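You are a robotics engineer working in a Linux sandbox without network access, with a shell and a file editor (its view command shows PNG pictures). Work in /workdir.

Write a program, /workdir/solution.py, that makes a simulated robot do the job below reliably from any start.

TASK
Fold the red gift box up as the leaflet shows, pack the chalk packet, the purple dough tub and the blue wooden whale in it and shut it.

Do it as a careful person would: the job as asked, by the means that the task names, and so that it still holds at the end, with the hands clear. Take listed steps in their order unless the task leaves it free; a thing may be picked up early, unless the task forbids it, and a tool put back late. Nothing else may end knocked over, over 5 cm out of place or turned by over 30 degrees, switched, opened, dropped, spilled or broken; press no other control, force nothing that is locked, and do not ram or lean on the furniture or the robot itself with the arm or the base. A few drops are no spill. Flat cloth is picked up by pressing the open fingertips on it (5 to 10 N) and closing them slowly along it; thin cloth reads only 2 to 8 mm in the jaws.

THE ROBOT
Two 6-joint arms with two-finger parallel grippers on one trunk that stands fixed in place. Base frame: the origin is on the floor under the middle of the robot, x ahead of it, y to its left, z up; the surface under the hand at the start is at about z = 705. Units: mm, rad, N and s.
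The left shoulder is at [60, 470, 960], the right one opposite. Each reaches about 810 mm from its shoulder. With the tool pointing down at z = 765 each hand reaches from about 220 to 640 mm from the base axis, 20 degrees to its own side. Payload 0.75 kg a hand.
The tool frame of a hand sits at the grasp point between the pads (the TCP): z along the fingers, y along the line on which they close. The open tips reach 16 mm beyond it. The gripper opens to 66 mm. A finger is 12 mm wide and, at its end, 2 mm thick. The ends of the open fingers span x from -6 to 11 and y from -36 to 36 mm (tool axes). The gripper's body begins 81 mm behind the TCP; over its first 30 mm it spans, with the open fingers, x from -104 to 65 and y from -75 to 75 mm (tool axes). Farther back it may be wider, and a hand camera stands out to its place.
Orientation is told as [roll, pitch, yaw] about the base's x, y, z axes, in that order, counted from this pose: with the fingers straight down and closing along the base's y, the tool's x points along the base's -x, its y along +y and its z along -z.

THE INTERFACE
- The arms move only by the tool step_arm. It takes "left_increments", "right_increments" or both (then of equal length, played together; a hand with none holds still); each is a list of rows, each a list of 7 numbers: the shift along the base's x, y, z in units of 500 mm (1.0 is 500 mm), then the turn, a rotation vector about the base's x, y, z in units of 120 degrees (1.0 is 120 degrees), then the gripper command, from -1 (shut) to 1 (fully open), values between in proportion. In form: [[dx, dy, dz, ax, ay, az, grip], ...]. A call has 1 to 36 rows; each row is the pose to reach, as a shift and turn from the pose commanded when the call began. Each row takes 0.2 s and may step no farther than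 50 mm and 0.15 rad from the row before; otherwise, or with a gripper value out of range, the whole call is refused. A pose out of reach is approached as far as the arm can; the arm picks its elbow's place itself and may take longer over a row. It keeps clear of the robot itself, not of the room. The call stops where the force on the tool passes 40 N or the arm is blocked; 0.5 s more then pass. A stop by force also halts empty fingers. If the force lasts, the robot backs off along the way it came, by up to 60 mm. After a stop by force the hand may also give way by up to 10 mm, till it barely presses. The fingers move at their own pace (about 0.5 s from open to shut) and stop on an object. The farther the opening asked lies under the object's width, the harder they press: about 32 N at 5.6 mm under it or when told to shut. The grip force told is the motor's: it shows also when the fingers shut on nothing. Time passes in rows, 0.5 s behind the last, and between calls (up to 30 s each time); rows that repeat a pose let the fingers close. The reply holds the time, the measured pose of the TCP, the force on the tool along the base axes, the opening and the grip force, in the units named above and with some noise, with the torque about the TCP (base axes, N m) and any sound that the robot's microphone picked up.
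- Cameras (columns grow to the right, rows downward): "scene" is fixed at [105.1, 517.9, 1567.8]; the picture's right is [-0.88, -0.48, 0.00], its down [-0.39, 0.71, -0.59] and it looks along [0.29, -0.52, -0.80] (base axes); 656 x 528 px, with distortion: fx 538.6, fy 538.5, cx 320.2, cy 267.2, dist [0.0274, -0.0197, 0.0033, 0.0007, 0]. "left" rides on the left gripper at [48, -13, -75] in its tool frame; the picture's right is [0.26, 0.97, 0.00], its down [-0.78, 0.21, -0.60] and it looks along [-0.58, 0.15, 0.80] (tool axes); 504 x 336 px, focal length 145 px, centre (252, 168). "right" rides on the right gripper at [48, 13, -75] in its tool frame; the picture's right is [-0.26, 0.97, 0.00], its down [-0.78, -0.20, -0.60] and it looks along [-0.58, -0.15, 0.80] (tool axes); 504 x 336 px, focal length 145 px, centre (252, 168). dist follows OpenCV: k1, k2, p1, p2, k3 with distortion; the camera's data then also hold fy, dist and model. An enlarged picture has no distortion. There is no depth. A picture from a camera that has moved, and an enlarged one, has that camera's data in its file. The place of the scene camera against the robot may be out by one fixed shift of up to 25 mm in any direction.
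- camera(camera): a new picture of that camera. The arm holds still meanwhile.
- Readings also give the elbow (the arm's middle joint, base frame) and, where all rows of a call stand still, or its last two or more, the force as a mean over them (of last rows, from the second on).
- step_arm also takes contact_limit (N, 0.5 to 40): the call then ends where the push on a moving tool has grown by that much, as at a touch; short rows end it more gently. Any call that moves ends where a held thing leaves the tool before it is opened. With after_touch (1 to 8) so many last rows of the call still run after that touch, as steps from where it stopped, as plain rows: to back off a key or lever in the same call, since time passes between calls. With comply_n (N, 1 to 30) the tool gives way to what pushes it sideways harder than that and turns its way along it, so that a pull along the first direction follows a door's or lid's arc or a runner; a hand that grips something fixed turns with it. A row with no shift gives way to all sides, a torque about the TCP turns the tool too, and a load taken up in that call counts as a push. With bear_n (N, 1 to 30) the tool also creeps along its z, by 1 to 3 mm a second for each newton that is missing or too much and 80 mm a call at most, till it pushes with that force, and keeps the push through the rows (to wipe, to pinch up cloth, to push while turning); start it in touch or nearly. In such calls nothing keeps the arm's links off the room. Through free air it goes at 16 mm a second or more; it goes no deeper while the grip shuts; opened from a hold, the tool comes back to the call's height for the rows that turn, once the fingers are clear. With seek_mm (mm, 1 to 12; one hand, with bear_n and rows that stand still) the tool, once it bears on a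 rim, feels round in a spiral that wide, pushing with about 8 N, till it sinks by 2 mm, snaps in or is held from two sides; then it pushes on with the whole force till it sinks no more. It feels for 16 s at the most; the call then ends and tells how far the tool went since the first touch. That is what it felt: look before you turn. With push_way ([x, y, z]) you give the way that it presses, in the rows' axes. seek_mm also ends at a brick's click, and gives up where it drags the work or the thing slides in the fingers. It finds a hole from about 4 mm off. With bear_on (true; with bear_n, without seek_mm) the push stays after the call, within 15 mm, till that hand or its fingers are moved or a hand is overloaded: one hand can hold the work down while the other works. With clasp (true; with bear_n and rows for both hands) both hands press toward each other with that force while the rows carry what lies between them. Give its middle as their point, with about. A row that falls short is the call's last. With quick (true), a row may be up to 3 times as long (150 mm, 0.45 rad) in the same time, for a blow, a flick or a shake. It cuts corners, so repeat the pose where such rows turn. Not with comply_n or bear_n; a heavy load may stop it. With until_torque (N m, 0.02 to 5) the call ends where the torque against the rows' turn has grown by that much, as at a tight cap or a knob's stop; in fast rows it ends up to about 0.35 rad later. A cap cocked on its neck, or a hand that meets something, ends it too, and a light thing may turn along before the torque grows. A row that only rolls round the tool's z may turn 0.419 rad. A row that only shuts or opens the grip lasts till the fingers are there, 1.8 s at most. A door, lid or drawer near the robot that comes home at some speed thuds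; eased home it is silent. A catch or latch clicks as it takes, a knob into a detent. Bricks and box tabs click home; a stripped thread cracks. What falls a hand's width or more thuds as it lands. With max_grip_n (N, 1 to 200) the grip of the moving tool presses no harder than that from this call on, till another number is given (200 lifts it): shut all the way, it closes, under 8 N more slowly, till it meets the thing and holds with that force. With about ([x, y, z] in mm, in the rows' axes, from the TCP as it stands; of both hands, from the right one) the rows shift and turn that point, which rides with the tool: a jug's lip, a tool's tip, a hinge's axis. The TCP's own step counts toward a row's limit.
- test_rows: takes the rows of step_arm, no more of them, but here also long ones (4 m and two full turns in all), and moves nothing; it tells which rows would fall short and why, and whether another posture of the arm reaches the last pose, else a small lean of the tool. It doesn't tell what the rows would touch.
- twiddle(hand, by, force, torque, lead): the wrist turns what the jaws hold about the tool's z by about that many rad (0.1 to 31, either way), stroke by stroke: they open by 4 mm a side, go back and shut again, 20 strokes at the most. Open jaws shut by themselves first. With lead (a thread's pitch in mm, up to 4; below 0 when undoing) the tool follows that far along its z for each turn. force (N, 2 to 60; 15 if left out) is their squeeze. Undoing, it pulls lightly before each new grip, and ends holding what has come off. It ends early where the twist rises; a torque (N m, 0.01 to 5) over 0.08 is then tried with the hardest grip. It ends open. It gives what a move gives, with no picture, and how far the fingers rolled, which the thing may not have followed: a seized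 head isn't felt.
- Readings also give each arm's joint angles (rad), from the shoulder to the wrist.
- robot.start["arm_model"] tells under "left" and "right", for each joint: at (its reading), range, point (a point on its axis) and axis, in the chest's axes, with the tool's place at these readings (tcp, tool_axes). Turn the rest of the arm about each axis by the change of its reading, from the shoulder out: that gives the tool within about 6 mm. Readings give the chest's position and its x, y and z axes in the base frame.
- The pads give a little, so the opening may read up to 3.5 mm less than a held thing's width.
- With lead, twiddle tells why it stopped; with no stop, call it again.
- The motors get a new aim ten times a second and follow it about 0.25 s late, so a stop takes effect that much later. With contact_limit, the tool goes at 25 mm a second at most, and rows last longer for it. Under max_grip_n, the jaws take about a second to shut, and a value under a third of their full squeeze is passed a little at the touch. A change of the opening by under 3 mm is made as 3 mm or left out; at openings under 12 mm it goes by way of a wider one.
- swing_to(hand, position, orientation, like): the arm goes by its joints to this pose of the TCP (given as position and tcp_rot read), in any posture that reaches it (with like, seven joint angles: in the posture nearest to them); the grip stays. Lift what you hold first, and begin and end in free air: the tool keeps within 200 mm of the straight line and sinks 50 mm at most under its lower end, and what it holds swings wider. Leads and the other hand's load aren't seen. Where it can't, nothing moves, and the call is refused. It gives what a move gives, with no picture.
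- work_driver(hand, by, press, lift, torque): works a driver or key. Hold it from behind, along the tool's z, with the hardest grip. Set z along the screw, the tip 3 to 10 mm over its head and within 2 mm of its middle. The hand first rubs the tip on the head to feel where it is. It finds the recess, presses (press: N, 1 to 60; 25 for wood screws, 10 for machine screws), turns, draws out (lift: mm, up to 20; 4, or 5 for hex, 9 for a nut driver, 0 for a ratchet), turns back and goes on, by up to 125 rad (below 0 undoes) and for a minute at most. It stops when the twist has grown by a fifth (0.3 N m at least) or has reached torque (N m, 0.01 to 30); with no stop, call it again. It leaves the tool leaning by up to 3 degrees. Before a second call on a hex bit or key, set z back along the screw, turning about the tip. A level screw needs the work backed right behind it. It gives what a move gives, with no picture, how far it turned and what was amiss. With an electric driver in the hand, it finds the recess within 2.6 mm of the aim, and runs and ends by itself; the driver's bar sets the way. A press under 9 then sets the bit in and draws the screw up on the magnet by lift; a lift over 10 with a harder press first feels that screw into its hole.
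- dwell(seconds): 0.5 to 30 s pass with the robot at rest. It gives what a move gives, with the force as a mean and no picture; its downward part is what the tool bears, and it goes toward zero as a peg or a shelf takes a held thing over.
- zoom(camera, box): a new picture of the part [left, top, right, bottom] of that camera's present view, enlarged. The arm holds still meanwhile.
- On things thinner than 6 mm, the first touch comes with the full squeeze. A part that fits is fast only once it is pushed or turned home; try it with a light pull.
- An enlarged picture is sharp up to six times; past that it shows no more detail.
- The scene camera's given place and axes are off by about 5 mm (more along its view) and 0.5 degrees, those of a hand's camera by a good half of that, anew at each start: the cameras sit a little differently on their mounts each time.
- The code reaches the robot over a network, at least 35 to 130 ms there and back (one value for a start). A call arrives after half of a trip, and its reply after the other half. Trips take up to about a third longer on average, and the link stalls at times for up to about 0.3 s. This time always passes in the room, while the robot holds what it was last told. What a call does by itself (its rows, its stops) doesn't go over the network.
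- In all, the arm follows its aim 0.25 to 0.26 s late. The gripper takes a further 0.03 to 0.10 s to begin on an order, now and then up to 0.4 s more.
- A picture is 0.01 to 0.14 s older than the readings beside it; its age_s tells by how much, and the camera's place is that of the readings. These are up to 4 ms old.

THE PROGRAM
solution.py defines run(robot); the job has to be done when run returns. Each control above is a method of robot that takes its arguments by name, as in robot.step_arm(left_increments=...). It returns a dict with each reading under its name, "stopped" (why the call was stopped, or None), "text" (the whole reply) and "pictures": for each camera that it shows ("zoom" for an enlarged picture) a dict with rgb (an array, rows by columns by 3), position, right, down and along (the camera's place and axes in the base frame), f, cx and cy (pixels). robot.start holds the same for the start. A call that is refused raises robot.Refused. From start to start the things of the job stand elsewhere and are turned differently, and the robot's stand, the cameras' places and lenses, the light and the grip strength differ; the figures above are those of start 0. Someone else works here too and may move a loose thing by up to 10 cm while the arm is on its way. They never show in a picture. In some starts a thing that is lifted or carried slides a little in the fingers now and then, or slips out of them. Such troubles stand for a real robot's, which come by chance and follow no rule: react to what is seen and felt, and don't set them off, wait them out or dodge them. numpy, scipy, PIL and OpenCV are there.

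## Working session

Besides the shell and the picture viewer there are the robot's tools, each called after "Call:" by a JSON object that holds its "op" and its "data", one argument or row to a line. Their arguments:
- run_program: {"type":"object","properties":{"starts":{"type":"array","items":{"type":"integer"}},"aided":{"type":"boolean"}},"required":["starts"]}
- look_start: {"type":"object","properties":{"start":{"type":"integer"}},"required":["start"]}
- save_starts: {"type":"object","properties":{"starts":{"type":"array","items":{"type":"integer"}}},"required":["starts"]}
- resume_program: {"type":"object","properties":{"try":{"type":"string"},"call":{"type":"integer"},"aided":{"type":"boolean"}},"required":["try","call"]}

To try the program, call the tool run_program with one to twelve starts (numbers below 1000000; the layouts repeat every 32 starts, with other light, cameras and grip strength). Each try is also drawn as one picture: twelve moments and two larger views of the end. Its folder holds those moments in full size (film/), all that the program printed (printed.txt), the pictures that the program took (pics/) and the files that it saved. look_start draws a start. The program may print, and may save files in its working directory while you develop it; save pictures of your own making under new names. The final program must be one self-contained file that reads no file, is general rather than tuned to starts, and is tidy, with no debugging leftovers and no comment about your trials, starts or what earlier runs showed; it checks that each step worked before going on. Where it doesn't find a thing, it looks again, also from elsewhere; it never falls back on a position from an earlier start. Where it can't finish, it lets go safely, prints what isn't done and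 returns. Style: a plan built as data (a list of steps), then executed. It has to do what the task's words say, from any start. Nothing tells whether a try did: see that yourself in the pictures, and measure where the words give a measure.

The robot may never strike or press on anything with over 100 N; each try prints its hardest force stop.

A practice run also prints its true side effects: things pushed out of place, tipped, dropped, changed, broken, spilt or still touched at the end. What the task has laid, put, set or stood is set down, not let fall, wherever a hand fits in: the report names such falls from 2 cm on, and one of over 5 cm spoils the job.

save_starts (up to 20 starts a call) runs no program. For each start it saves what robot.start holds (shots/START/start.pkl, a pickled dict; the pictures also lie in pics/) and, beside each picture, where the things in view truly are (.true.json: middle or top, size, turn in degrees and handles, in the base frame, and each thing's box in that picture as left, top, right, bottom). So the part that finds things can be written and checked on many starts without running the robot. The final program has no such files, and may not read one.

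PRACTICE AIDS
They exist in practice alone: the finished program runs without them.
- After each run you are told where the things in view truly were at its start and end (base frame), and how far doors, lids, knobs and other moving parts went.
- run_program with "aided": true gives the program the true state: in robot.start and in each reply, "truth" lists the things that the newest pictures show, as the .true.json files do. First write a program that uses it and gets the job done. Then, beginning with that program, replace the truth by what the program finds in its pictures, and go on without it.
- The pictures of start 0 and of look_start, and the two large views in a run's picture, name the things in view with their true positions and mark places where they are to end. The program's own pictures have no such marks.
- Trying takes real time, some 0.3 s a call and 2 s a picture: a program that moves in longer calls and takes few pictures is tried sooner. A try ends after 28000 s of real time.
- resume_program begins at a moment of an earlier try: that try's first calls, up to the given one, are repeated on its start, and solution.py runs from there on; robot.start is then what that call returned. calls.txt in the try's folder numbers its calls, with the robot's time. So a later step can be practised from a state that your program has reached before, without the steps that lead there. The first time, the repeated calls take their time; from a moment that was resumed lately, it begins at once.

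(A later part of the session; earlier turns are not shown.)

View /workdir/v/m.png

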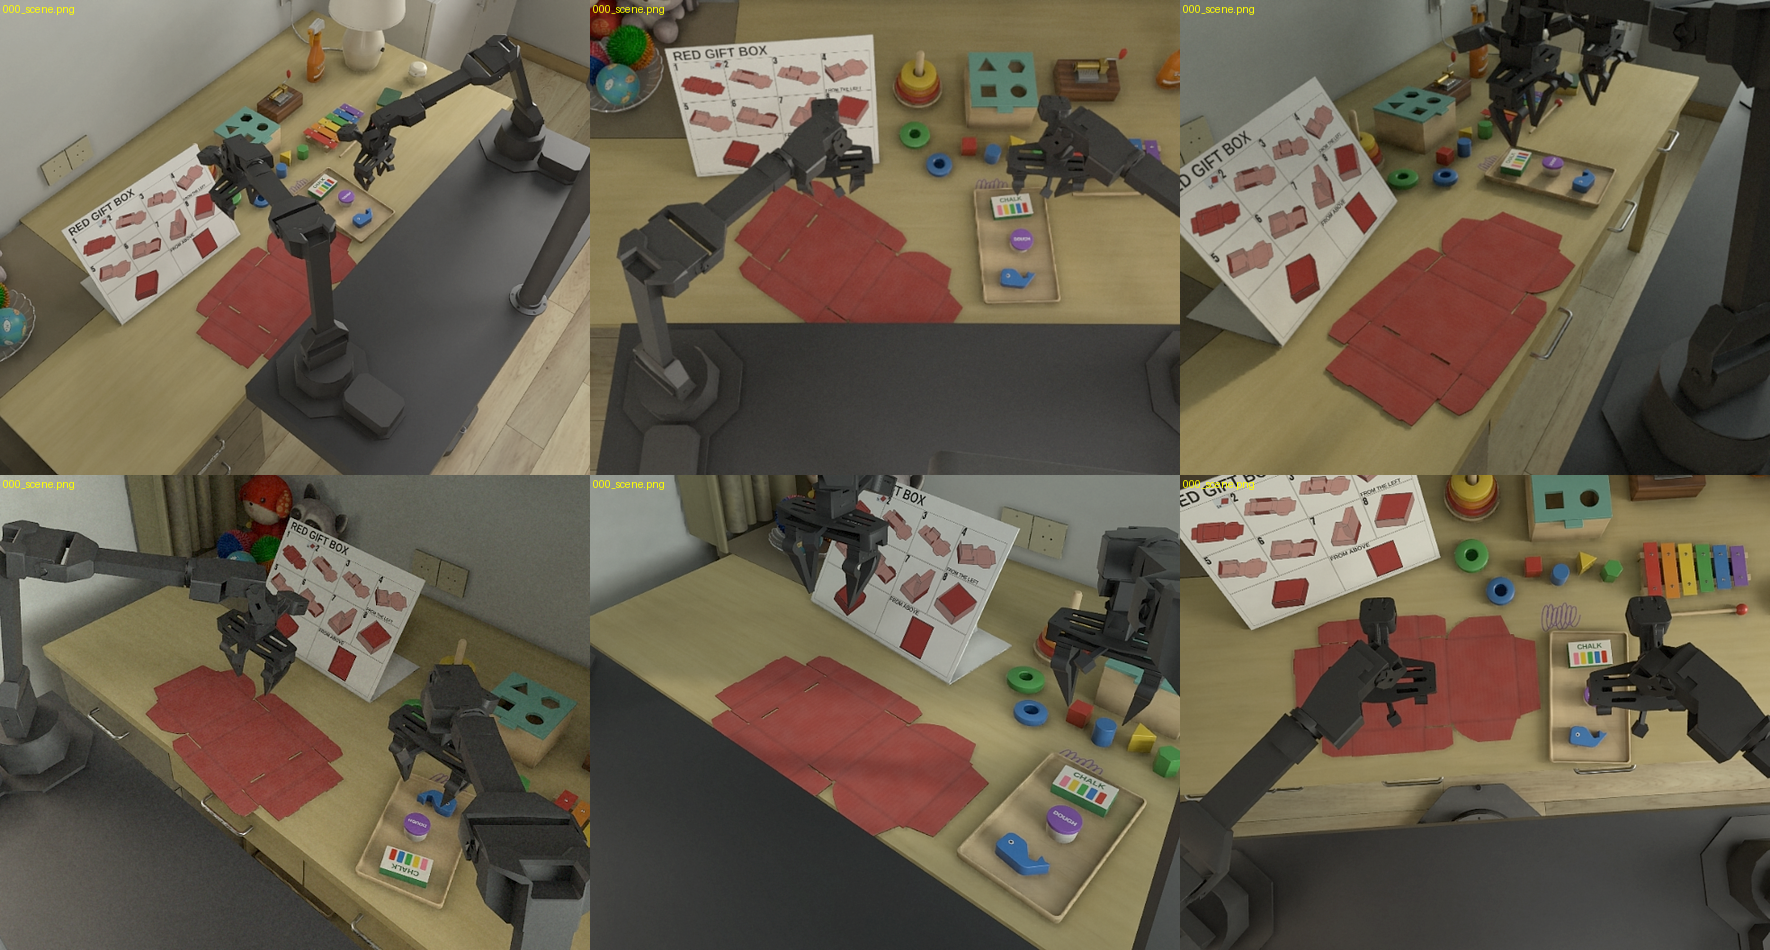

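```bash
cd /workdir; ls runs/032_start21 runs/061_start21; for r in 032 041 042 045 046; do echo "##### $r"; f=$(ls runs/${r}_start21/*.py 2>/dev/null | head -1); [ -n "$f" ] && sed -n '/^def run(robot)/,$p' $f | cut -c1-260; grep -Ev "^ +(F|open|plant|pre)|^look" runs/${r}_start21/log.txt | sed 's/  */ /g; s/\[ /[/g; s/ \]/]/g' | cut -c1-170 | head -34; done
```

```text
runs/032_start21:
calls.txt
film
film.png
log.txt
looks
pics
printed.txt
solution.py
st

runs/061_start21:
calls.txt
film
film.png
log.txt
pics
printed.txt
solution.py
st
##### 032
def run(robot):
    s=restore(robot,'027_start21/st/81');h=s.left;DEV['grip']=11
    DEV['hold']=30
    s.pinch('left side',160,inmost=-34);mark(s,'l')
    DEV['hold']=0
    s.pinch('right side',160,inmost=-34);mark(s,'r')
    DEV['grip']=8
    for e in('right front','left front','left back','right back'): s.ear(e+' ear',140)
    mark(s,'ears')
 pinch left side -34 [160. 47.] margin 0.10
 end t221 90 A [-25.5 6.8] B [-18.9 14.4] g 10.1 8.9 F [3. 0. 23.] lbe=-28 lfe=-28 ls=148 rbe=-1 rfe=-1 rs=69 @452,390,706 y177 t0
 call 91 step_arm row 3 the held thing left the tool; C=M []
== mark 93 l
 pinch right side -34 [160. 47.] margin 0.22
 end t246 99 A [-27.3 6.2] B [-19.3 15.2] g 12.0 9.5 F [-7. 1. 19.] lbe=-13 lfe=-13 ls=88 rbe=-20 rfe=-20 rs=145 @442,389,706 y179 t0
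 call 100 step_arm row 3 the held thing left the tool; C=M []
== mark 102 r
 ear right front ear margin 0.69
 end t267 110 [403.7 435.6 709.4] g 10.9 7.3 F [-2. 0. 19.] lbe=-13 lfe=-13 ls=88 rbe=-6 rfe=139 rs=75 @458,387,706 y177 t0
 call 111 step_arm row 3 the held thing left the tool; C=M []
 back t271 112 [406. 455.5 715.6] g 45.9 0.1 F [3. -0. -1.] lbe=-13 lfe=-13 ls=88 rbe=-6 rfe=75 rs=76 @450,374,707 y-179 t0
 ear left front ear margin 0.39
 end t287 121 [535.5 428. 709.8] g 12.9 6.5 F [-4. 2. 15.] lbe=-9 lfe=132 ls=64 rbe=-6 rfe=75 rs=76 @446,367,706 y-175 t0
 back t289 122 [532.6 449.1 711.1] g 45.9 0.1 F [1. -1. -1.] lbe=-10 lfe=70 ls=72 rbe=-6 rfe=75 rs=76 @452,355,707 y-178 t0
 ear left back ear margin 0.27
 end t305 130 [547.5 299.7 709.6] g 10.9 9.5 F [-3. -2. 15.] lbe=132 lfe=70 ls=64 rbe=-6 rs=76 @452,355,706 y-179 t0
 back t307 131 [547.7 281. 710.6] g 45.6 0.1 F [-3. 2. 1.] lbe=69 lfe=69 ls=72 rbe=-6 rs=76 @458,369,706 y-177 t0
 ear right back ear margin 0.63
 end t325 140 [400.3 322.4 708.9] g 11.5 7.7 F [-5. 3. 20.] lbe=69 ls=72 rbe=141 rfe=75 rs=77 @453,372,706 y-175 t0
 call 141 step_arm row 3 the held thing left the tool; C=M []
 back t328 142 [406. 301.8 717.9] g 45.4 0.1 F [-1. 1. 0.] lbe=69 ls=72 rbe=77 rfe=74 rs=77 @441,385,707 y180 t0
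== mark 143 ears
##### 041
def run(robot):
    s=restore(robot,'039_start21/st/177');h=s.left;DEV['pics']=0;DEV['push']=26
    s.root();mark(s,'root')
    s.pinch('wall top',178,Flap(50.5,6.8),-56);mark(s,'top')
    for k in range(3):
        t=s.pinch('front wall',92,Flap(58))
        if t>90: break
    mark(s,'wall')
    for n in('left side','right side'): s.pinch(n,95,inmost=-30)
    mark(s,'nudged')
    s.rollin()
 root [45.2 34.9] -17.303690630032207
 end t412 185 A [-10.2 6.] B [-3.4 12.7] g 9.5 6.2 F [-4. 2. 30.] iw=52 lbe=69 lfe=83 ls=74 rbe=76 rfe=83 rs=77 wt=97 @436,386,707 y180 t0
 call 186 step_arm row 3 the held thing left the tool; C=M []
== mark 188 root
 pinch wall top -54.2 [178. 26.2] margin 0.40
 end t433 196 A [-60.9 5.] B [-40.6 15.] g 22.7 9.5 F [-2. -3. 24.] iw=86 lbe=69 lfe=84 ls=75 rbe=76 rfe=84 rs=77 wt=73 @444,337,707 y-179 t0
== mark 198 top
 pinch front wall -4.5 [46. 40.8] margin 0.43
 end t452 206 A [-2.2 5.8] B [35.7 38.5] g 50.1 0.0 F [-6. 1. 28.] iw=52 lbe=69 lfe=70 ls=75 rbe=76 rfe=75 rs=77 wt=47 @449,303,707 y-178 t0
 pinch front wall -4.5 [46. 40.8] margin 0.39
 end t470 216 A [5.6 6.2] B [42.8 38.5] g 49.3 0.0 F [-2. 2. 27.] iw=34 lbe=69 lfe=69 ls=75 rbe=76 rfe=75 rs=77 wt=18 @450,307,707 y-179 t0
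 pinch front wall -4.5 [46.3 40.8] margin 0.39
 end t488 226 A [7.9 5.9] B [44.5 38.] g 48.7 0.1 F [-3. 6. 26.] iw=21 lbe=68 lfe=69 ls=75 rbe=76 rfe=75 rs=77 wt=10 @448,307,707 y-178 t0
== mark 228 wall
 pinch left side -30 [95. 12.5] margin 0.28
 end t506 236 A [-29. 5.4] B [4.8 13.1] g 34.7 7.6 F [2. -0. 25.] iw=21 lbe=68 lfe=69 ls=92 rbe=76 rfe=75 rs=77 wt=10 @447,305,706 y-178 t0
 pinch right side -30 [95. 12.5] margin 0.58
 end t522 244 A [-31.1 4.] B [3.4 11.5] g 35.3 8.0 F [-9. 3. 28.] iw=21 lbe=68 lfe=69 ls=89 rbe=76 rfe=75 rs=92 wt=11 @446,304,706 y-178 t0
== mark 246 nudged
 p t533 252 A [113.7 22.1] B [170.7 55.] g 65.8 0.1 F [-3. 1. 1.] iw=21 lbe=68 lfe=69 ls=89 rbe=76 rfe=75 rs=82 wt=10 @454,303,707 y-179 t0
 p t540 254 A [-0.4 71.6] B [61.7 94.3] g 66.1 0.1 F [2. -0. -2.] iw=23 lbe=68 lfe=69 ls=89 rbe=76 rfe=75 rs=82 wt=12 @454,287,707 y-178 t0
 p t544 256 A [-17.6 61.4] B [44.6 39.] g 66.1 0.0 F [0. -0. 1.] iw=23 lbe=68 lfe=69 ls=89 rbe=76 rfe=75 rs=82 wt=12 @454,287,707 y-178 t0
 p t545 258 A [-24.6 59.6] B [18.5 42.2] g 46.5 0.1 F [-2. 0. 1.] iw=23 lbe=68 lfe=69 ls=89 rbe=76 rfe=75 rs=82 wt=12 @454,287,707 y-178 t0
 p t547 260 A [-49.2 56.5] B [-6.1 39.] g 46.5 0.1 F [-2. 0. 1.] iw=23 lbe=68 lfe=69 ls=89 rbe=76 rfe=75 rs=82 wt=12 @454,287,707 y-178 t0
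 p t548 262 A [-55.5 52.1] B [-12.1 35.5] g 46.5 0.1 F [-2. -0. 1.] iw=23 lbe=68 lfe=69 ls=89 rbe=76 rfe=75 rs=82 wt=12 @454,287,707 y-178 t0
 p t550 264 A [-62.5 41.2] B [-20. 32.1] g 43.4 0.0 F [-0. 1. 1.] iw=23 lbe=68 lfe=69 ls=89 rbe=76 rfe=75 rs=82 wt=12 @454,287,707 y-178 t0
 p t552 266 A [-56.1 29.] B [-23.7 27.4] g 32.5 0.0 F [-2. 1. 0.] iw=23 lbe=68 lfe=69 ls=89 rbe=76 rfe=75 rs=82 wt=12 @454,287,707 y-178 t0
 p t553 268 A [-49.5 20.5] B [-25.1 20.5] g 24.4 0.1 F [-2. 1. 1.] iw=23 lbe=68 lfe=69 ls=89 rbe=76 rfe=75 rs=82 wt=12 @454,287,707 y-178 t0
 p t554 270 A [-39.7 13.6] B [-23.7 13.6] g 16.0 0.0 F [-0. -0. 1.] iw=23 lbe=68 lfe=69 ls=89 rbe=76 rfe=75 rs=82 wt=12 @454,287,707 y-178 t0
 p t555 272 A [-34.5 12.] B [-24.4 12.] g 10.1 0.0 F [-1. -0. 1.] iw=23 lbe=68 lfe=69 ls=89 rbe=76 rfe=75 rs=82 wt=12 @454,287,707 y-178 t0
 p t557 274 A [-30.3 12.3] B [-30.3 12.3] g 0.0 17.7 F [0. 0. -0.] iw=23 lbe=68 lfe=69 ls=89 rbe=76 rfe=75 rs=82 wt=12 @454,287,707 y-178 t0
== mark 274 squeezed
 p t558 276 A [-52.5 12.8] B [-7.7 12.8] g 44.8 0.2 F [-0. 1. -2.] iw=23 lbe=68 lfe=69 ls=89 rbe=76 rfe=75 rs=82 wt=12 @454,287,707 y-178 t0
##### 042
def run(robot):
    s=restore(robot,'041_start21/st/188');h=s.left;DEV['pics']=0;DEV['push']=24
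    for k in range(3):
        t=s.pinch('front wall',92,Flap(58))
        if t>90: break
    mark(s,'wall')
    if s.box.bends['wall top']<0 or truebox().bends['front wall']<30: return
    for n in('left side','right side'): s.pinch(n,95,inmost=-30)
    mark(s,'nudged')
    s.rollin()
 pinch front wall -4.1 [43.7 38.2] margin 0.49
 end t435 194 A [-0.5 5.9] B [39.6 37.7] g 51.2 0.1 F [-5. 1. 27.] fw=36 iw=30 lbe=68 lfe=71 ls=74 rbe=76 rfe=75 rs=77 wt=73 @435,371,707 y180 t0
 pinch front wall -7.1 [69.4 47.] margin 0.42
 end t452 202 A [-3.4 6.2] B [29.9 42.2] g 49.0 3.6 F [-1. 2. 23.] fw=67 iw=31 lbe=68 lfe=92 ls=75 rbe=76 rfe=90 rs=76 wt=61 @433,368,706 y179 t0
 pinch front wall -12.7 [88.2 47.] margin 0.40
 end t469 210 A [-12.8 6.] B [14.6 35.2] g 40.0 0.2 F [-3. -0. 25.] fw=96 iw=32 lbe=68 lfe=124 ls=77 rbe=76 rfe=125 rs=77 wt=45 @430,362,706 y180 t0
== mark 212 wall
 pinch left side -30 [95. 12.5] margin 0.38
 end t493 220 A [-31. 5.5] B [4.5 13.7] g 36.4 8.4 F [-0. 1. 27.] fw=46 iw=33 lbe=68 lfe=88 ls=92 rbe=76 rfe=75 rs=77 wt=46 @424,364,706 y-180 t0
 pinch right side -30 [95. 12.5] margin 0.62
 end t509 228 A [-30.3 3.7] B [3.9 11.1] g 35.0 7.3 F [-9. 2. 29.] fw=45 iw=33 lbe=68 lfe=84 ls=88 rbe=76 rfe=88 rs=92 wt=46 @419,363,706 y-179 t0
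== mark 230 nudged
 p t521 237 A [20.6 81.9] B [77.8 115.1] g 66.1 0.1 F [-1. 1. 2.] fw=45 iw=34 lbe=68 lfe=84 ls=87 rbe=76 rfe=78 rs=82 wt=46 @428,362,706 y-180 t0
 p t523 239 A [2.5 72.5] B [64.2 95.3] g 65.8 0.0 F [2. 0. -0.] fw=50 iw=40 lbe=68 lfe=84 ls=87 rbe=76 rfe=79 rs=80 wt=56 @427,360,706 y-180 t0
 p t527 241 A [-18.3 65.5] B [43.9 43.1] g 66.1 0.1 F [-3. 0. 5.] fw=62 iw=43 lbe=68 lfe=86 ls=86 rbe=76 rfe=90 rs=80 wt=60 @428,358,706 y180 t0
 p t528 243 A [-22.4 62.] B [19.9 45.] g 45.6 0.1 F [2. 1. 3.] fw=64 iw=47 lbe=68 lfe=86 ls=86 rbe=76 rfe=96 rs=83 wt=61 @428,358,706 y180 t0
 p t531 245 A [-46.2 58.1] B [-3.6 40.9] g 45.9 0.5 F [0. 2. 4.] fw=73 iw=46 lbe=68 lfe=87 ls=86 rbe=76 rfe=102 rs=86 wt=62 @429,346,706 y-180 t0
 p t532 247 A [-52.2 55.4] B [-9. 39.] g 46.2 1.5 F [0. 2. 4.] fw=78 iw=47 lbe=68 lfe=88 ls=86 rbe=76 rfe=108 rs=88 wt=62 @429,344,706 y-180 t0
 p t533 249 A [-60.2 43.8] B [-19.9 35.2] g 41.2 0.2 F [-1. 0. 1.] fw=82 iw=53 lbe=68 lfe=89 ls=88 rbe=76 rfe=89 rs=88 wt=68 @431,336,706 y-180 t0
 p t535 251 A [-58. 32.2] B [-23.4 30.4] g 34.7 0.8 F [-2. 0. 2.] fw=86 iw=60 lbe=68 lfe=89 ls=89 rbe=76 rfe=89 rs=89 wt=77 @431,334,706 y-179 t0
 p t537 253 A [-50.2 22.6] B [-25.8 22.7] g 24.4 1.4 F [-2. 0. 4.] fw=89 iw=66 lbe=68 lfe=90 ls=89 rbe=76 rfe=90 rs=89 wt=90 @431,334,706 y-179 t0
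 p t539 255 A [-47.1 22.4] B [-28.3 22.3] g 18.8 13.8 F [-4. -2. 21.] fw=89 iw=75 lbe=68 lfe=90 ls=89 rbe=76 rfe=90 rs=89 wt=88 @431,332,706 y-180 t0
 p t540 257 A [-47. 22.4] B [-28.5 22.3] g 18.5 17.4 F [-4. -2. 25.] fw=89 iw=76 lbe=68 lfe=90 ls=89 rbe=76 rfe=90 rs=89 wt=88 @431,332,706 y-180 t0
 p t541 259 A [-46.9 22.4] B [-28.4 22.3] g 18.5 18.0 F [-4. -3. 25.] fw=89 iw=76 lbe=68 lfe=90 ls=89 rbe=76 rfe=90 rs=89 wt=88 @431,332,706 y-180 t0
== mark 259 squeezed
 p t543 261 A [-51.9 12.8] B [-7.1 13.1] g 44.8 1.0 F [0. -0. 1.] fw=85 iw=56 lbe=68 lfe=89 ls=89 rbe=76 rfe=89 rs=89 wt=73 @429,351,706 y-179 t0
##### 045
def run(robot):
    s=restore(robot,'042_start21/st/230');h=s.left
    def plan(flip):
        sec=s.box.section('front wall',flip);r,t=s.box.frames()['inner wall']
        E=sec.local(r@[0,-185,0]+t);T=E+(11.7,-5.7)
        W=[(T+(12,25),30,66),(T+(6,9),30,66),(T,30,66),((0,73),20,66),((-18,63),-20,66),((-24,60),-22,46),((-49,57),-22,46),((-54.4,52.4),-21,45),
           ((-61.3,42),-12,42),((-57.4,30),-3,38)]
        return sec,[sec.pose(*p,r,g) for p,r,g in W]
    flip=max((1,-1),key=lambda f:h.arm.margin(plan(f)[1]))
    s.look(s.box.section('front wall',flip).pose(-30,0,0,66));sec,P=plan(flip);s.sec=sec
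    h.fly(raised(P[0],20),P[0],P[1],within=1.5)
    for p in P[2:]:
        h.move(p,step=4,swivel=.05,max_grip_n=200);s.st('p',sec)
    mark(s,'hooked')
    for e,z,g in [(-54,19,36),(-49,11,30),(-44,6,24),(-40,5,18)]:
        h.move(sec.pose(e,z,0,g),step=2);s.st('p',sec)
    mark(s,'low')
    h.move((None,None,0),(None,),(None,));s.zoom(sec.point(-20,30),130);s.st('p',sec);mark(s,'squeezed')
    h.move((*sec.pose(-36,4,8,10)[:2],0),(None,),step=2,swivel=.05);s.st('p',sec)
    h.move((*sec.pose(-36,4,0,10)[:2],0),(None,),step=2,swivel=.05);s.st('p',sec);mark(s,'rolled')
    h.move((None,None,30),(None,),(None,),(None,));s.zoom(sec.point(-20,30),130);s.st('p',sec);mark(s,'done')
 p t522 237 A [20.8 81.8] B [78.2 114.7] g 66.1 0.1 F [-2. 1. 1.] fw=45 iw=34 lbe=68 lfe=84 ls=87 rbe=76 rfe=78 rs=82 wt=46 @428,362,706 y180 t0
 p t524 238 A [1.9 72.4] B [63.7 95.1] g 65.8 0.0 F [3. 0. -1.] fw=50 iw=40 lbe=68 lfe=85 ls=87 rbe=76 rfe=79 rs=80 wt=56 @427,361,707 y-180 t0
 p t528 239 A [-17.6 64.7] B [44.5 41.9] g 66.1 0.1 F [-5. 0. 5.] fw=61 iw=44 lbe=68 lfe=86 ls=86 rbe=76 rfe=92 rs=80 wt=61 @427,358,706 y-180 t0
 p t529 240 A [-22.2 61.6] B [21. 44.2] g 46.5 0.3 F [2. 1. 3.] fw=64 iw=47 lbe=68 lfe=86 ls=86 rbe=76 rfe=98 rs=84 wt=62 @429,357,706 y-180 t0
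 p t531 241 A [-46.1 58.5] B [-2.7 41.] g 46.8 1.3 F [0. 1. 4.] fw=72 iw=46 lbe=68 lfe=87 ls=86 rbe=76 rfe=104 rs=86 wt=62 @429,345,706 y-180 t0
 p t533 242 A [-51. 55.] B [-9.5 39.] g 44.5 1.8 F [-2. 2. 5.] fw=75 iw=48 lbe=68 lfe=88 ls=87 rbe=76 rfe=105 rs=88 wt=62 @430,340,706 y-180 t0
 p t535 243 A [-58.8 43.7] B [-18.3 35.1] g 41.4 0.1 F [0. 0. 0.] fw=81 iw=53 lbe=68 lfe=89 ls=89 rbe=76 rfe=89 rs=89 wt=68 @432,336,706 y-180 t0
 p t536 244 A [-57.2 31.8] B [-20.9 29.9] g 36.4 0.2 F [-2. -0. 4.] fw=85 iw=65 lbe=68 lfe=89 ls=90 rbe=76 rfe=89 rs=89 wt=72 @431,336,706 y-180 t0
== mark 244 hooked
 p t538 245 A [-55.5 21.2] B [-19.1 21.1] g 36.4 0.5 F [-1. -1. 3.] fw=87 iw=63 lbe=68 lfe=89 ls=90 rbe=76 rfe=89 rs=89 wt=82 @431,337,706 y-180 t0
 p t540 246 A [-47.6 13.] B [-17.6 13.1] g 30.0 0.9 F [-2. -1. 3.] fw=88 iw=66 lbe=68 lfe=90 ls=90 rbe=76 rfe=90 rs=89 wt=89 @431,341,707 y180 t0
 p t541 247 A [-44.2 11.6] B [-20.7 11.6] g 23.5 8.4 F [-5. 1. 14.] fw=89 iw=71 lbe=68 lfe=90 ls=90 rbe=76 rfe=90 rs=89 wt=91 @431,338,706 y180 t0
 p t543 248 A [-42.5 11.3] B [-21.5 11.2] g 21.0 12.9 F [-6. -0. 16.] fw=89 iw=80 lbe=68 lfe=90 ls=90 rbe=76 rfe=90 rs=89 wt=85 @432,337,706 y180 t0
== mark 248 low
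 p t544 250 A [-41.1 11.2] B [-22.1 11.1] g 19.0 18.4 F [-4. 1. 14.] fw=89 iw=86 lbe=68 lfe=90 ls=90 rbe=76 rfe=90 rs=89 wt=81 @432,337,706 y180 t0
== mark 250 squeezed
 p t546 251 A [-38.3 9.3] B [-20.5 11.7] g 17.9 15.3 F [-1. 2. 7.] fw=90 iw=98 lbe=68 lfe=90 ls=90 rbe=76 rfe=91 rs=88 wt=72 @432,337,706 y180 t0
 p t547 252 A [-34. 8.7] B [-25.6 8.7] g 8.4 22.0 F [4. -1. 2.] fw=90 iw=108 lbe=68 lfe=90 ls=89 rbe=76 rfe=90 rs=88 wt=72 @432,334,707 y-180 t0
== mark 252 rolled
 p t549 254 A [-45.2 4.9] B [-15. 4.9] g 30.2 0.0 F [-2. 0. 0.] fw=90 iw=104 lbe=68 lfe=90 ls=89 rbe=76 rfe=90 rs=88 wt=74 @432,334,707 y-180 t0
== mark 254 done
##### 046
def run(robot):
    s=restore(robot,'045_start21/st/254');h=s.left;flip=s.sec.flip
    log(list(robot.start))
    h.move(raised(h.goal,70))
    s.box.bends.update({'front wall':90,'wall top':75,'inner wall':104})
    s.look(s.box.section('front wall',flip).pose(-45,0,0,66));sec=s.box.section('front wall',flip);s.sec=sec;mark(s,'looked')
    for along in (0,50,-50):
        sec=s.box.section('front wall',flip,along)
        h.fly(sec.pose(-5,70,0,0,0),sec.pose(-5,60,0,0,0),within=1.5);s.st('p',sec)
        h.play([sec.pose(-5,z,0,0,0) for z in(58,56,55,55,55)],[0,0,4,8,10]);s.st('p',sec)
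        for f in(15,28):
            h.play([h.goal]*8,10,bear_n=f,push_way=[0,0,-1]);s.st('p',sec)
        if along==0: s.zoom(sec.point(-20,30),130)
        h.move(sec.pose(-5,70,0,0,0));s.st('up',sec)
    h.move(raised(h.goal,60));h.picture();mark(s,'done')
['stopped', 'text', 'time', 'left_position', 'left_tcp_rot', 'left_ft_force', 'left_wrist_torque', 'left_finger_gap', 'left_gripper_force', 'left_joint angles', 'left_elb
== mark 258 looked
 p t556 261 A [-5.2 58.] B [-5.2 58.] g 0.0 15.5 F [2. -0. -1.] fw=90 iw=104 lbe=68 ls=89 rbe=76 rfe=90 rs=88 wt=74 @432,334,707 y-180 t0
 call 262 step_arm None ['heard: click, click']
 p t557 262 A [-5.5 56.8] B [-5.5 56.8] g 0.0 15.8 F [-5. 2. 18.] fw=90 iw=98 lbe=68 ls=89 rbe=76 rfe=90 rs=89 wt=81 @432,334,707 y-180 t0
 call 263 step_arm None ['left_mean force: [-2.15, 0.14, 14.82]', 'right_mean force: [-0.04, 0.2, -0.26]']
 p t560 263 A [-5.6 56.8] B [-5.6 56.8] g 0.0 16.3 F [-2. 0. 14.] fw=90 iw=98 lbe=68 ls=89 rbe=76 rfe=90 rs=89 wt=81 @432,334,707 y-180 t0
 call 264 step_arm None ['left_mean force: [-6.5, -0.28, 30.09]', 'right_mean force: [0.07, 0.06, -0.08]']
 p t562 264 A [-5.7 56.3] B [-5.7 56.3] g 0.0 16.0 F [-3. -0. 27.] fw=90 iw=89 lbe=68 ls=89 rbe=76 rfe=90 rs=89 wt=91 @432,334,707 y-180 t0
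 up t563 266 A [-3.5 65.9] B [-3.5 65.9] g 0.0 15.9 F [0. 0. -1.] fw=89 iw=89 lbe=68 ls=89 rbe=76 rfe=90 rs=89 wt=91 @432,335,707 y-180 t0
 p t566 269 A [-5.1 59.2] B [-5.1 59.2] g 0.0 16.0 F [3. 0. -2.] fw=89 iw=89 lbe=68 ls=89 rbe=76 rfe=90 rs=89 wt=91 @432,335,707 y-180 t0
 p t568 270 A [-4.3 56.] B [-4.3 56.] g 0.0 15.7 F [-3. 1. 12.] fw=90 iw=89 lbe=68 ls=89 rbe=76 rfe=90 rs=89 wt=91 @432,335,707 y-180 t0
 call 271 step_arm None ['left_mean force: [-5.49, 1.64, 15.49]', 'right_mean force: [-0.16, -0.04, 0.05]']
 p t570 271 A [-5. 55.7] B [-5. 55.7] g 0.0 15.9 F [-6. 2. 12.] fw=90 iw=89 lbe=68 ls=89 rbe=76 rfe=90 rs=89 wt=91 @432,335,707 y-180 t0
 call 272 step_arm None ['left_mean force: [-11.19, 2.33, 30.7]', 'right_mean force: [0.07, -0.08, -0.18]']
 p t572 272 A [-5.3 55.6] B [-5.3 55.6] g 0.0 15.9 F [-9. 2. 24.] fw=90 iw=88 lbe=68 ls=89 rbe=76 rfe=91 rs=89 wt=91 @432,334,706 y-180 t0
 up t573 273 A [-5.1 68.4] B [-5.1 68.4] g 0.0 16.1 F [-0. 0. -1.] fw=89 iw=89 lbe=68 ls=89 rbe=76 rfe=90 rs=89 wt=90 @432,334,706 y-180 t0
 p t577 276 A [-3.2 56.8] B [-3.2 56.8] g 0.0 15.7 F [2. -0. -1.] fw=89 iw=89 lbe=68 ls=89 rbe=76 rfe=90 rs=89 wt=90 @432,334,706 y-180 t0
 p t579 277 A [-4.4 56.2] B [-4.4 56.2] g 0.0 15.9 F [-5. 1. 14.] fw=90 iw=89 lbe=68 ls=89 rbe=76 rfe=90 rs=89 wt=90 @433,334,706 y-180 t0
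 call 278 step_arm None ['left_mean force: [-4.68, 0.78, 15.4]', 'right_mean force: [0.11, 0.07, -0.09]']
 p t581 278 A [-4.4 56.1] B [-4.4 56.1] g 0.0 16.0 F [-5. 1. 16.] fw=90 iw=89 lbe=68 ls=89 rbe=76 rfe=90 rs=89 wt=90 @433,334,706 y-180 t0
 call 279 step_arm None ['left_mean force: [-10.48, 1.83, 30.19]', 'right_mean force: [-0.07, -0.06, -0.19]']
 p t583 279 A [-5.5 56.2] B [-5.5 56.2] g 0.0 15.9 F [-9. 2. 30.] fw=90 iw=89 lbe=68 ls=89 rbe=76 rfe=90 rs=89 wt=91 @434,334,706 y180 t0
 up t584 280 A [-3.7 59.2] B [-3.7 59.2] g 0.0 15.8 F [-0. -1. -2.] fw=89 iw=89 lbe=68 ls=89 rbe=76 rfe=90 rs=89 wt=91 @434,334,707 y180 t0
== mark 282 done
```

```bash
cd /workdir; for r in 027 039 048 055 057 058; do echo "##### $r"; f=runs/${r}_start21/solution.py; sed -n '/^def run(robot)/,$p' $f | cut -c1-200; grep -E "^ +(pinch|end|root|tuck)" runs/${r}_start21/log.txt | sed 's/  */ /g; s/\[ /[/g; s/ \]/]/g' | sed -E 's/ (lbe|rbe|lfe|rfe)=[-0-9]+//g; s/ F \[[^]]*\]//' | cut -c1-130 | head -20; done; cat runs/061_start21/pics/604_zoom.json | head -c 600; ls runs/*/pics/*true.json 2>/dev/null | wc -l
```

```text
##### 027
def run(robot):
    j=restore(robot,'017_start21/st/47');h=j.left;h.push=0
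    for k in range(5):
        if j.pinch('left side',140)>135: break
    j.look((j.box.at(0,0),DOWN));mark(j,'sides')
    assert j.box.bends['left side']>50
    for n in('right front','left front','left back','right back'): j.ear(n+' ear')
    j.look((j.box.at(0,0),DOWN));mark(j,'ear')
 pinch left side -10.5 [48. 39.2] margin 0.10
 end 55 A [-1.8 5.7] B [35.1 36.3] g 47.9 0.0 ls=17 rs=69 @470,387,706 y176 t0
 pinch left side -13.6 [79.7 47.] margin 0.08
 end 66 A [-4.7 6.2] B [25.5 39.7] g 45.1 11.1 ls=65 rs=69 @465,387,706 y176 t0
 pinch left side -20.7 [140. 47.] margin 0.10
 end 76 A [-12. 7.5] B [-8. 11.] g 5.3 1.3 ls=124 rs=69 @460,387,706 y177 t0
 end 88 [403.3 442.7 709.5] g 10.6 10.3 ls=66 rs=74 @451,384,706 y171 t0
 end 98 [534.1 413.5 709.5] g 8.7 14.6 ls=67 rs=70 @445,375,706 y174 t0
 end 108 [519.6 299.6 709.2] g 6.4 0.1 ls=68 rs=70 @447,364,706 y171 t0
 end 116 [384. 338.7 709.3] g 10.9 10.8 ls=66 rs=70 @444,372,706 y174 t0
##### 039
def run(robot):
    s=restore(robot,'032_start21/st/143');h=s.left;DEV['grip']=8;DEV['pics']=1;DEV['push']=26
    for k in range(3):
        t=s.pinch('wall top',80,Flap(50.5,6.8),-56);mark(s)
 pinch wall top -5.2 [48. 40.5] margin 0.50
 end t348 152 A [3.4 5.6] B [43.8 40.2] g 53.2 7.1 iw=32 ls=72 rs=77 wt=16 @441,386,707 y180 t0
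 pinch wall top -6.3 [70.5 47.] margin 0.44
 end t371 165 A [-4.3 5.4] B [30.4 42.8] g 51.0 7.4 iw=62 ls=72 rs=77 wt=11 @442,384,706 y180 t0
 pinch wall top -12.8 [80. 34.6] margin 0.53
 end t388 175 A [-11.3 5.4] B [22. 28.5] g 40.6 0.0 iw=75 ls=72 rs=77 wt=16 @437,388,707 y179 t0
##### 048
def run(robot):
    s=restore(robot,'047_start21/st/311');h=s.left
    s.drag(420,390,180)
    DEV.update(push=24,grip=8,hold=0)
    for name in('left lid wing','lid flap'):
        for k in range(3):
            last=k==2
            DEV.update(grip=11 if last else 8)
            s.pinch(name,160 if name=='lid flap' else 135,inmost=-30 if last else -23)
        mark(s,name)
    for k in range(2):
        DEV.update(hold=30);s.pinch('lid flap',160,inmost=-30)
    h.picture();log(tstate());mark(s,'done')
 pinch left lid wing -19.2 [57.4 38.9] margin 0.09
 end t682 326 A [-6.7 4.9] B [27.7 33.6] g 44.8 0.1 llw=22 ls=89 rlw=71 rs=89 @414,382,707 y-174 t0
 pinch left lid wing -23 [135. 47.] margin 0.11
 end t708 336 A [-18.7 5.2] B [-13.2 11.1] g 8.1 2.4 llw=155 ls=89 rlw=71 rs=89 @416,382,707 y-174 t0
 pinch left lid wing -30 [135. 33.5] margin 0.08
 end t726 344 A [-27.5 4.5] B [-15.2 12.8] g 14.8 0.0 llw=108 ls=89 rlw=71 rs=89 @411,382,707 y-173 t0
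 pinch lid flap -18.7 [57.3 39.4] margin 0.19
 end t750 353 A [-7.9 4.2] B [27.4 34.] g 46.2 0.2 llw=86 ls=89 lf=22 rlw=71 @410,390,707 y-174 t0
 pinch lid flap -22.7 [160. 47.] margin 0.24
 end t778 363 A [-19.1 4.1] B [-14. 9.7] g 7.6 11.6 llw=86 ls=89 lf=155 rlw=71 rs=89 @410,390,707 y-173 t0
 pinch lid flap -30 [160. 47.] margin 0.26
 end t800 371 A [-25.3 4.3] B [-19.9 10.3] g 8.1 11.6 llw=86 ls=89 lf=160 rlw=71 rs=89 @407,388,707 y-173 t0
 pinch lid flap -30 [160. 47.] margin 0.27
 end t854 380 A [-24.1 4.8] B [-19. 10.4] g 7.6 9.4 llw=86 ls=89 lf=158 rlw=71 rs=89 @402,386,707 y-173 t0
 pinch lid flap -30 [160. 47.] margin 0.26
 end t907 389 A [-25.5 4.2] B [-20. 10.2] g 8.1 10.5 llw=86 ls=89 lf=161 rlw=71 rs=89 @403,385,707 y-173 t0
##### 055
def run(robot):
    s=restore(robot,'048_start21/st/392');L,R=s.left,s.right
    R.arm.offsets,R.arm.mount,d=pickle.load(open('/workdir/rcal.pkl','rb'));R.arm.friction=L.arm.friction.copy()*1.3
    DEV.update(pics=0,grip=11,push=21,hold=30)
    for n in('right lid wing','left lid wing','right lid wing','left lid wing'):
        s.pinch(n,160,Flap(43),inmost=-30);L.picture();log(tstate());s.box.bends.update(truebox().bends)
    mark(s,'wings')
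    s.slide(413,283,180,'right side');mark(s,'slid')
 pinch right lid wing -30 [160. 47.] margin 0.04
 end t959 400 A [-29.4 3.7] B [-24.2 9.4] g 7.8 16.5 iw=89 llw=85 ls=89 lf=96 rlw=163 rs=89 wt=90 @399,384,707 y-173 t0
 pinch left lid wing -30 [160. 47.] margin 0.17
 end t1016 412 A [-23.8 7.] B [-18.6 12.8] g 7.8 10.8 llw=159 ls=89 lf=96 rlw=98 rs=89 @406,382,707 y-174 t0
 pinch right lid wing -30 [160. 44.] margin 0.07
 end t1075 426 A [-29.4 4.3] B [-23.2 10.4] g 8.7 10.9 iw=89 llw=96 ls=89 lf=96 rlw=160 rs=89 @406,382,707 y-174 t0
 pinch left lid wing -30 [160. 44.] margin 0.16
 end t1132 438 A [-25.3 4.8] B [-19.1 10.9] g 8.7 9.5 llw=159 ls=89 lf=96 rlw=98 rs=89 @408,382,707 y-174 t0
##### 057
def run(robot):
    s=restore(robot,'055_start21/st/451');L,R=s.left,s.right;S=110
    tuck(s,'right back ear',116);tuck(s,'left back ear',122);mark(s,'tucked')
 tuck right back ear margin 0.50
 end t1163 459 [381. 202.1 710.] g 55.2 0.1 fw=89 iw=89 ls=89 rlw=98 rs=89 wt=90 @402,282,706 y-179 t0
 tuck left back ear margin 0.42
 end t1215 473 [456.6 208.8 711.] g 58.8 0.1 fw=89 llw=96 ls=89 rlw=98 rs=89 wt=90 @402,284,706 y180 t0
##### 058
def run(robot):
    s=restore(robot,'057_start21/st/477');L,R=s.left,s.right;S=120
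    T=truebox();s.box=Box(T.origin+(13,-1,0),T.axes,T.bends);s.rbox=Box(T.origin+(10,-2,0),T.axes,T.bends)
    flip=max((1,-1),key=lambda f:L.arm.margin(raise_tracks(s.box,s.rbox,S,f)[1]))
    hold,F,B,rows=raise_tracks(s.box,s.rbox,S,flip);log('F',L.arm.margin(F),np.array([R.arm.margin([b]) for b in B[::6]])*10)
    fo=s.box.section('front wall').out;bo=-fo;P=s.box.at(0,100,70)
    L.swing(hold[0]+110*Z,hold[1]);L.fly((hold[0]+60*Z,hold[1],36),(hold[0],),within=1.5)
    L.move((None,None,0),(None,),(None,),max_grip_n=25);log(L.gap,L.squeeze)
    R.swing(B[0][0]+bo*20+110*Z,B[0][1]);R.fly((B[0][0]+bo*20+50*Z,B[0][1],40),(B[0][0]+bo*10,))
    L.play([(*leaned(hold,s.box.at(0,-78),turn(s.box.axes[:,0],t))[:2],0) for t in np.linspace(0,20,8)]+F[:1])
    for a,b in((0,19),(19,25),(25,31),(31,37),(37,43)):
        play_together({L:F[a:b]+F[b-1:b],R:B[a:b]+B[b-1:b]})
        s.zoom(P,260);log(DEV['calls'],rows[b-1],L.pose()[0]-F[b-1][0],R.pose()[0]-B[b-1][0],L.gap,tstate(),piv())
    mark(s,'raised');s.session.call('dwell',seconds=30)
    R.play(B[:17:-2]);R.move((R.goal[0]+bo*80,));s.zoom(P,260);log(tstate())
    L.move((F[-1][0],F[-1][1],0));L.move((None,None,36),(None,));L.move(raised(L.goal,80));s.zoom(P,260);log(tstate());mark(s,'free')
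{"position": [131.7, 882.8, 1371.9], "right": [-0.861, -0.5087, 0.0], "down": [-0.3229, 0.5465, -0.7727], "along": [0.3931, -0.6653, -0.6347], "f": 1541.1, "cx": 299.6, "cy": 154.0, "age_s": 0.096}0
```

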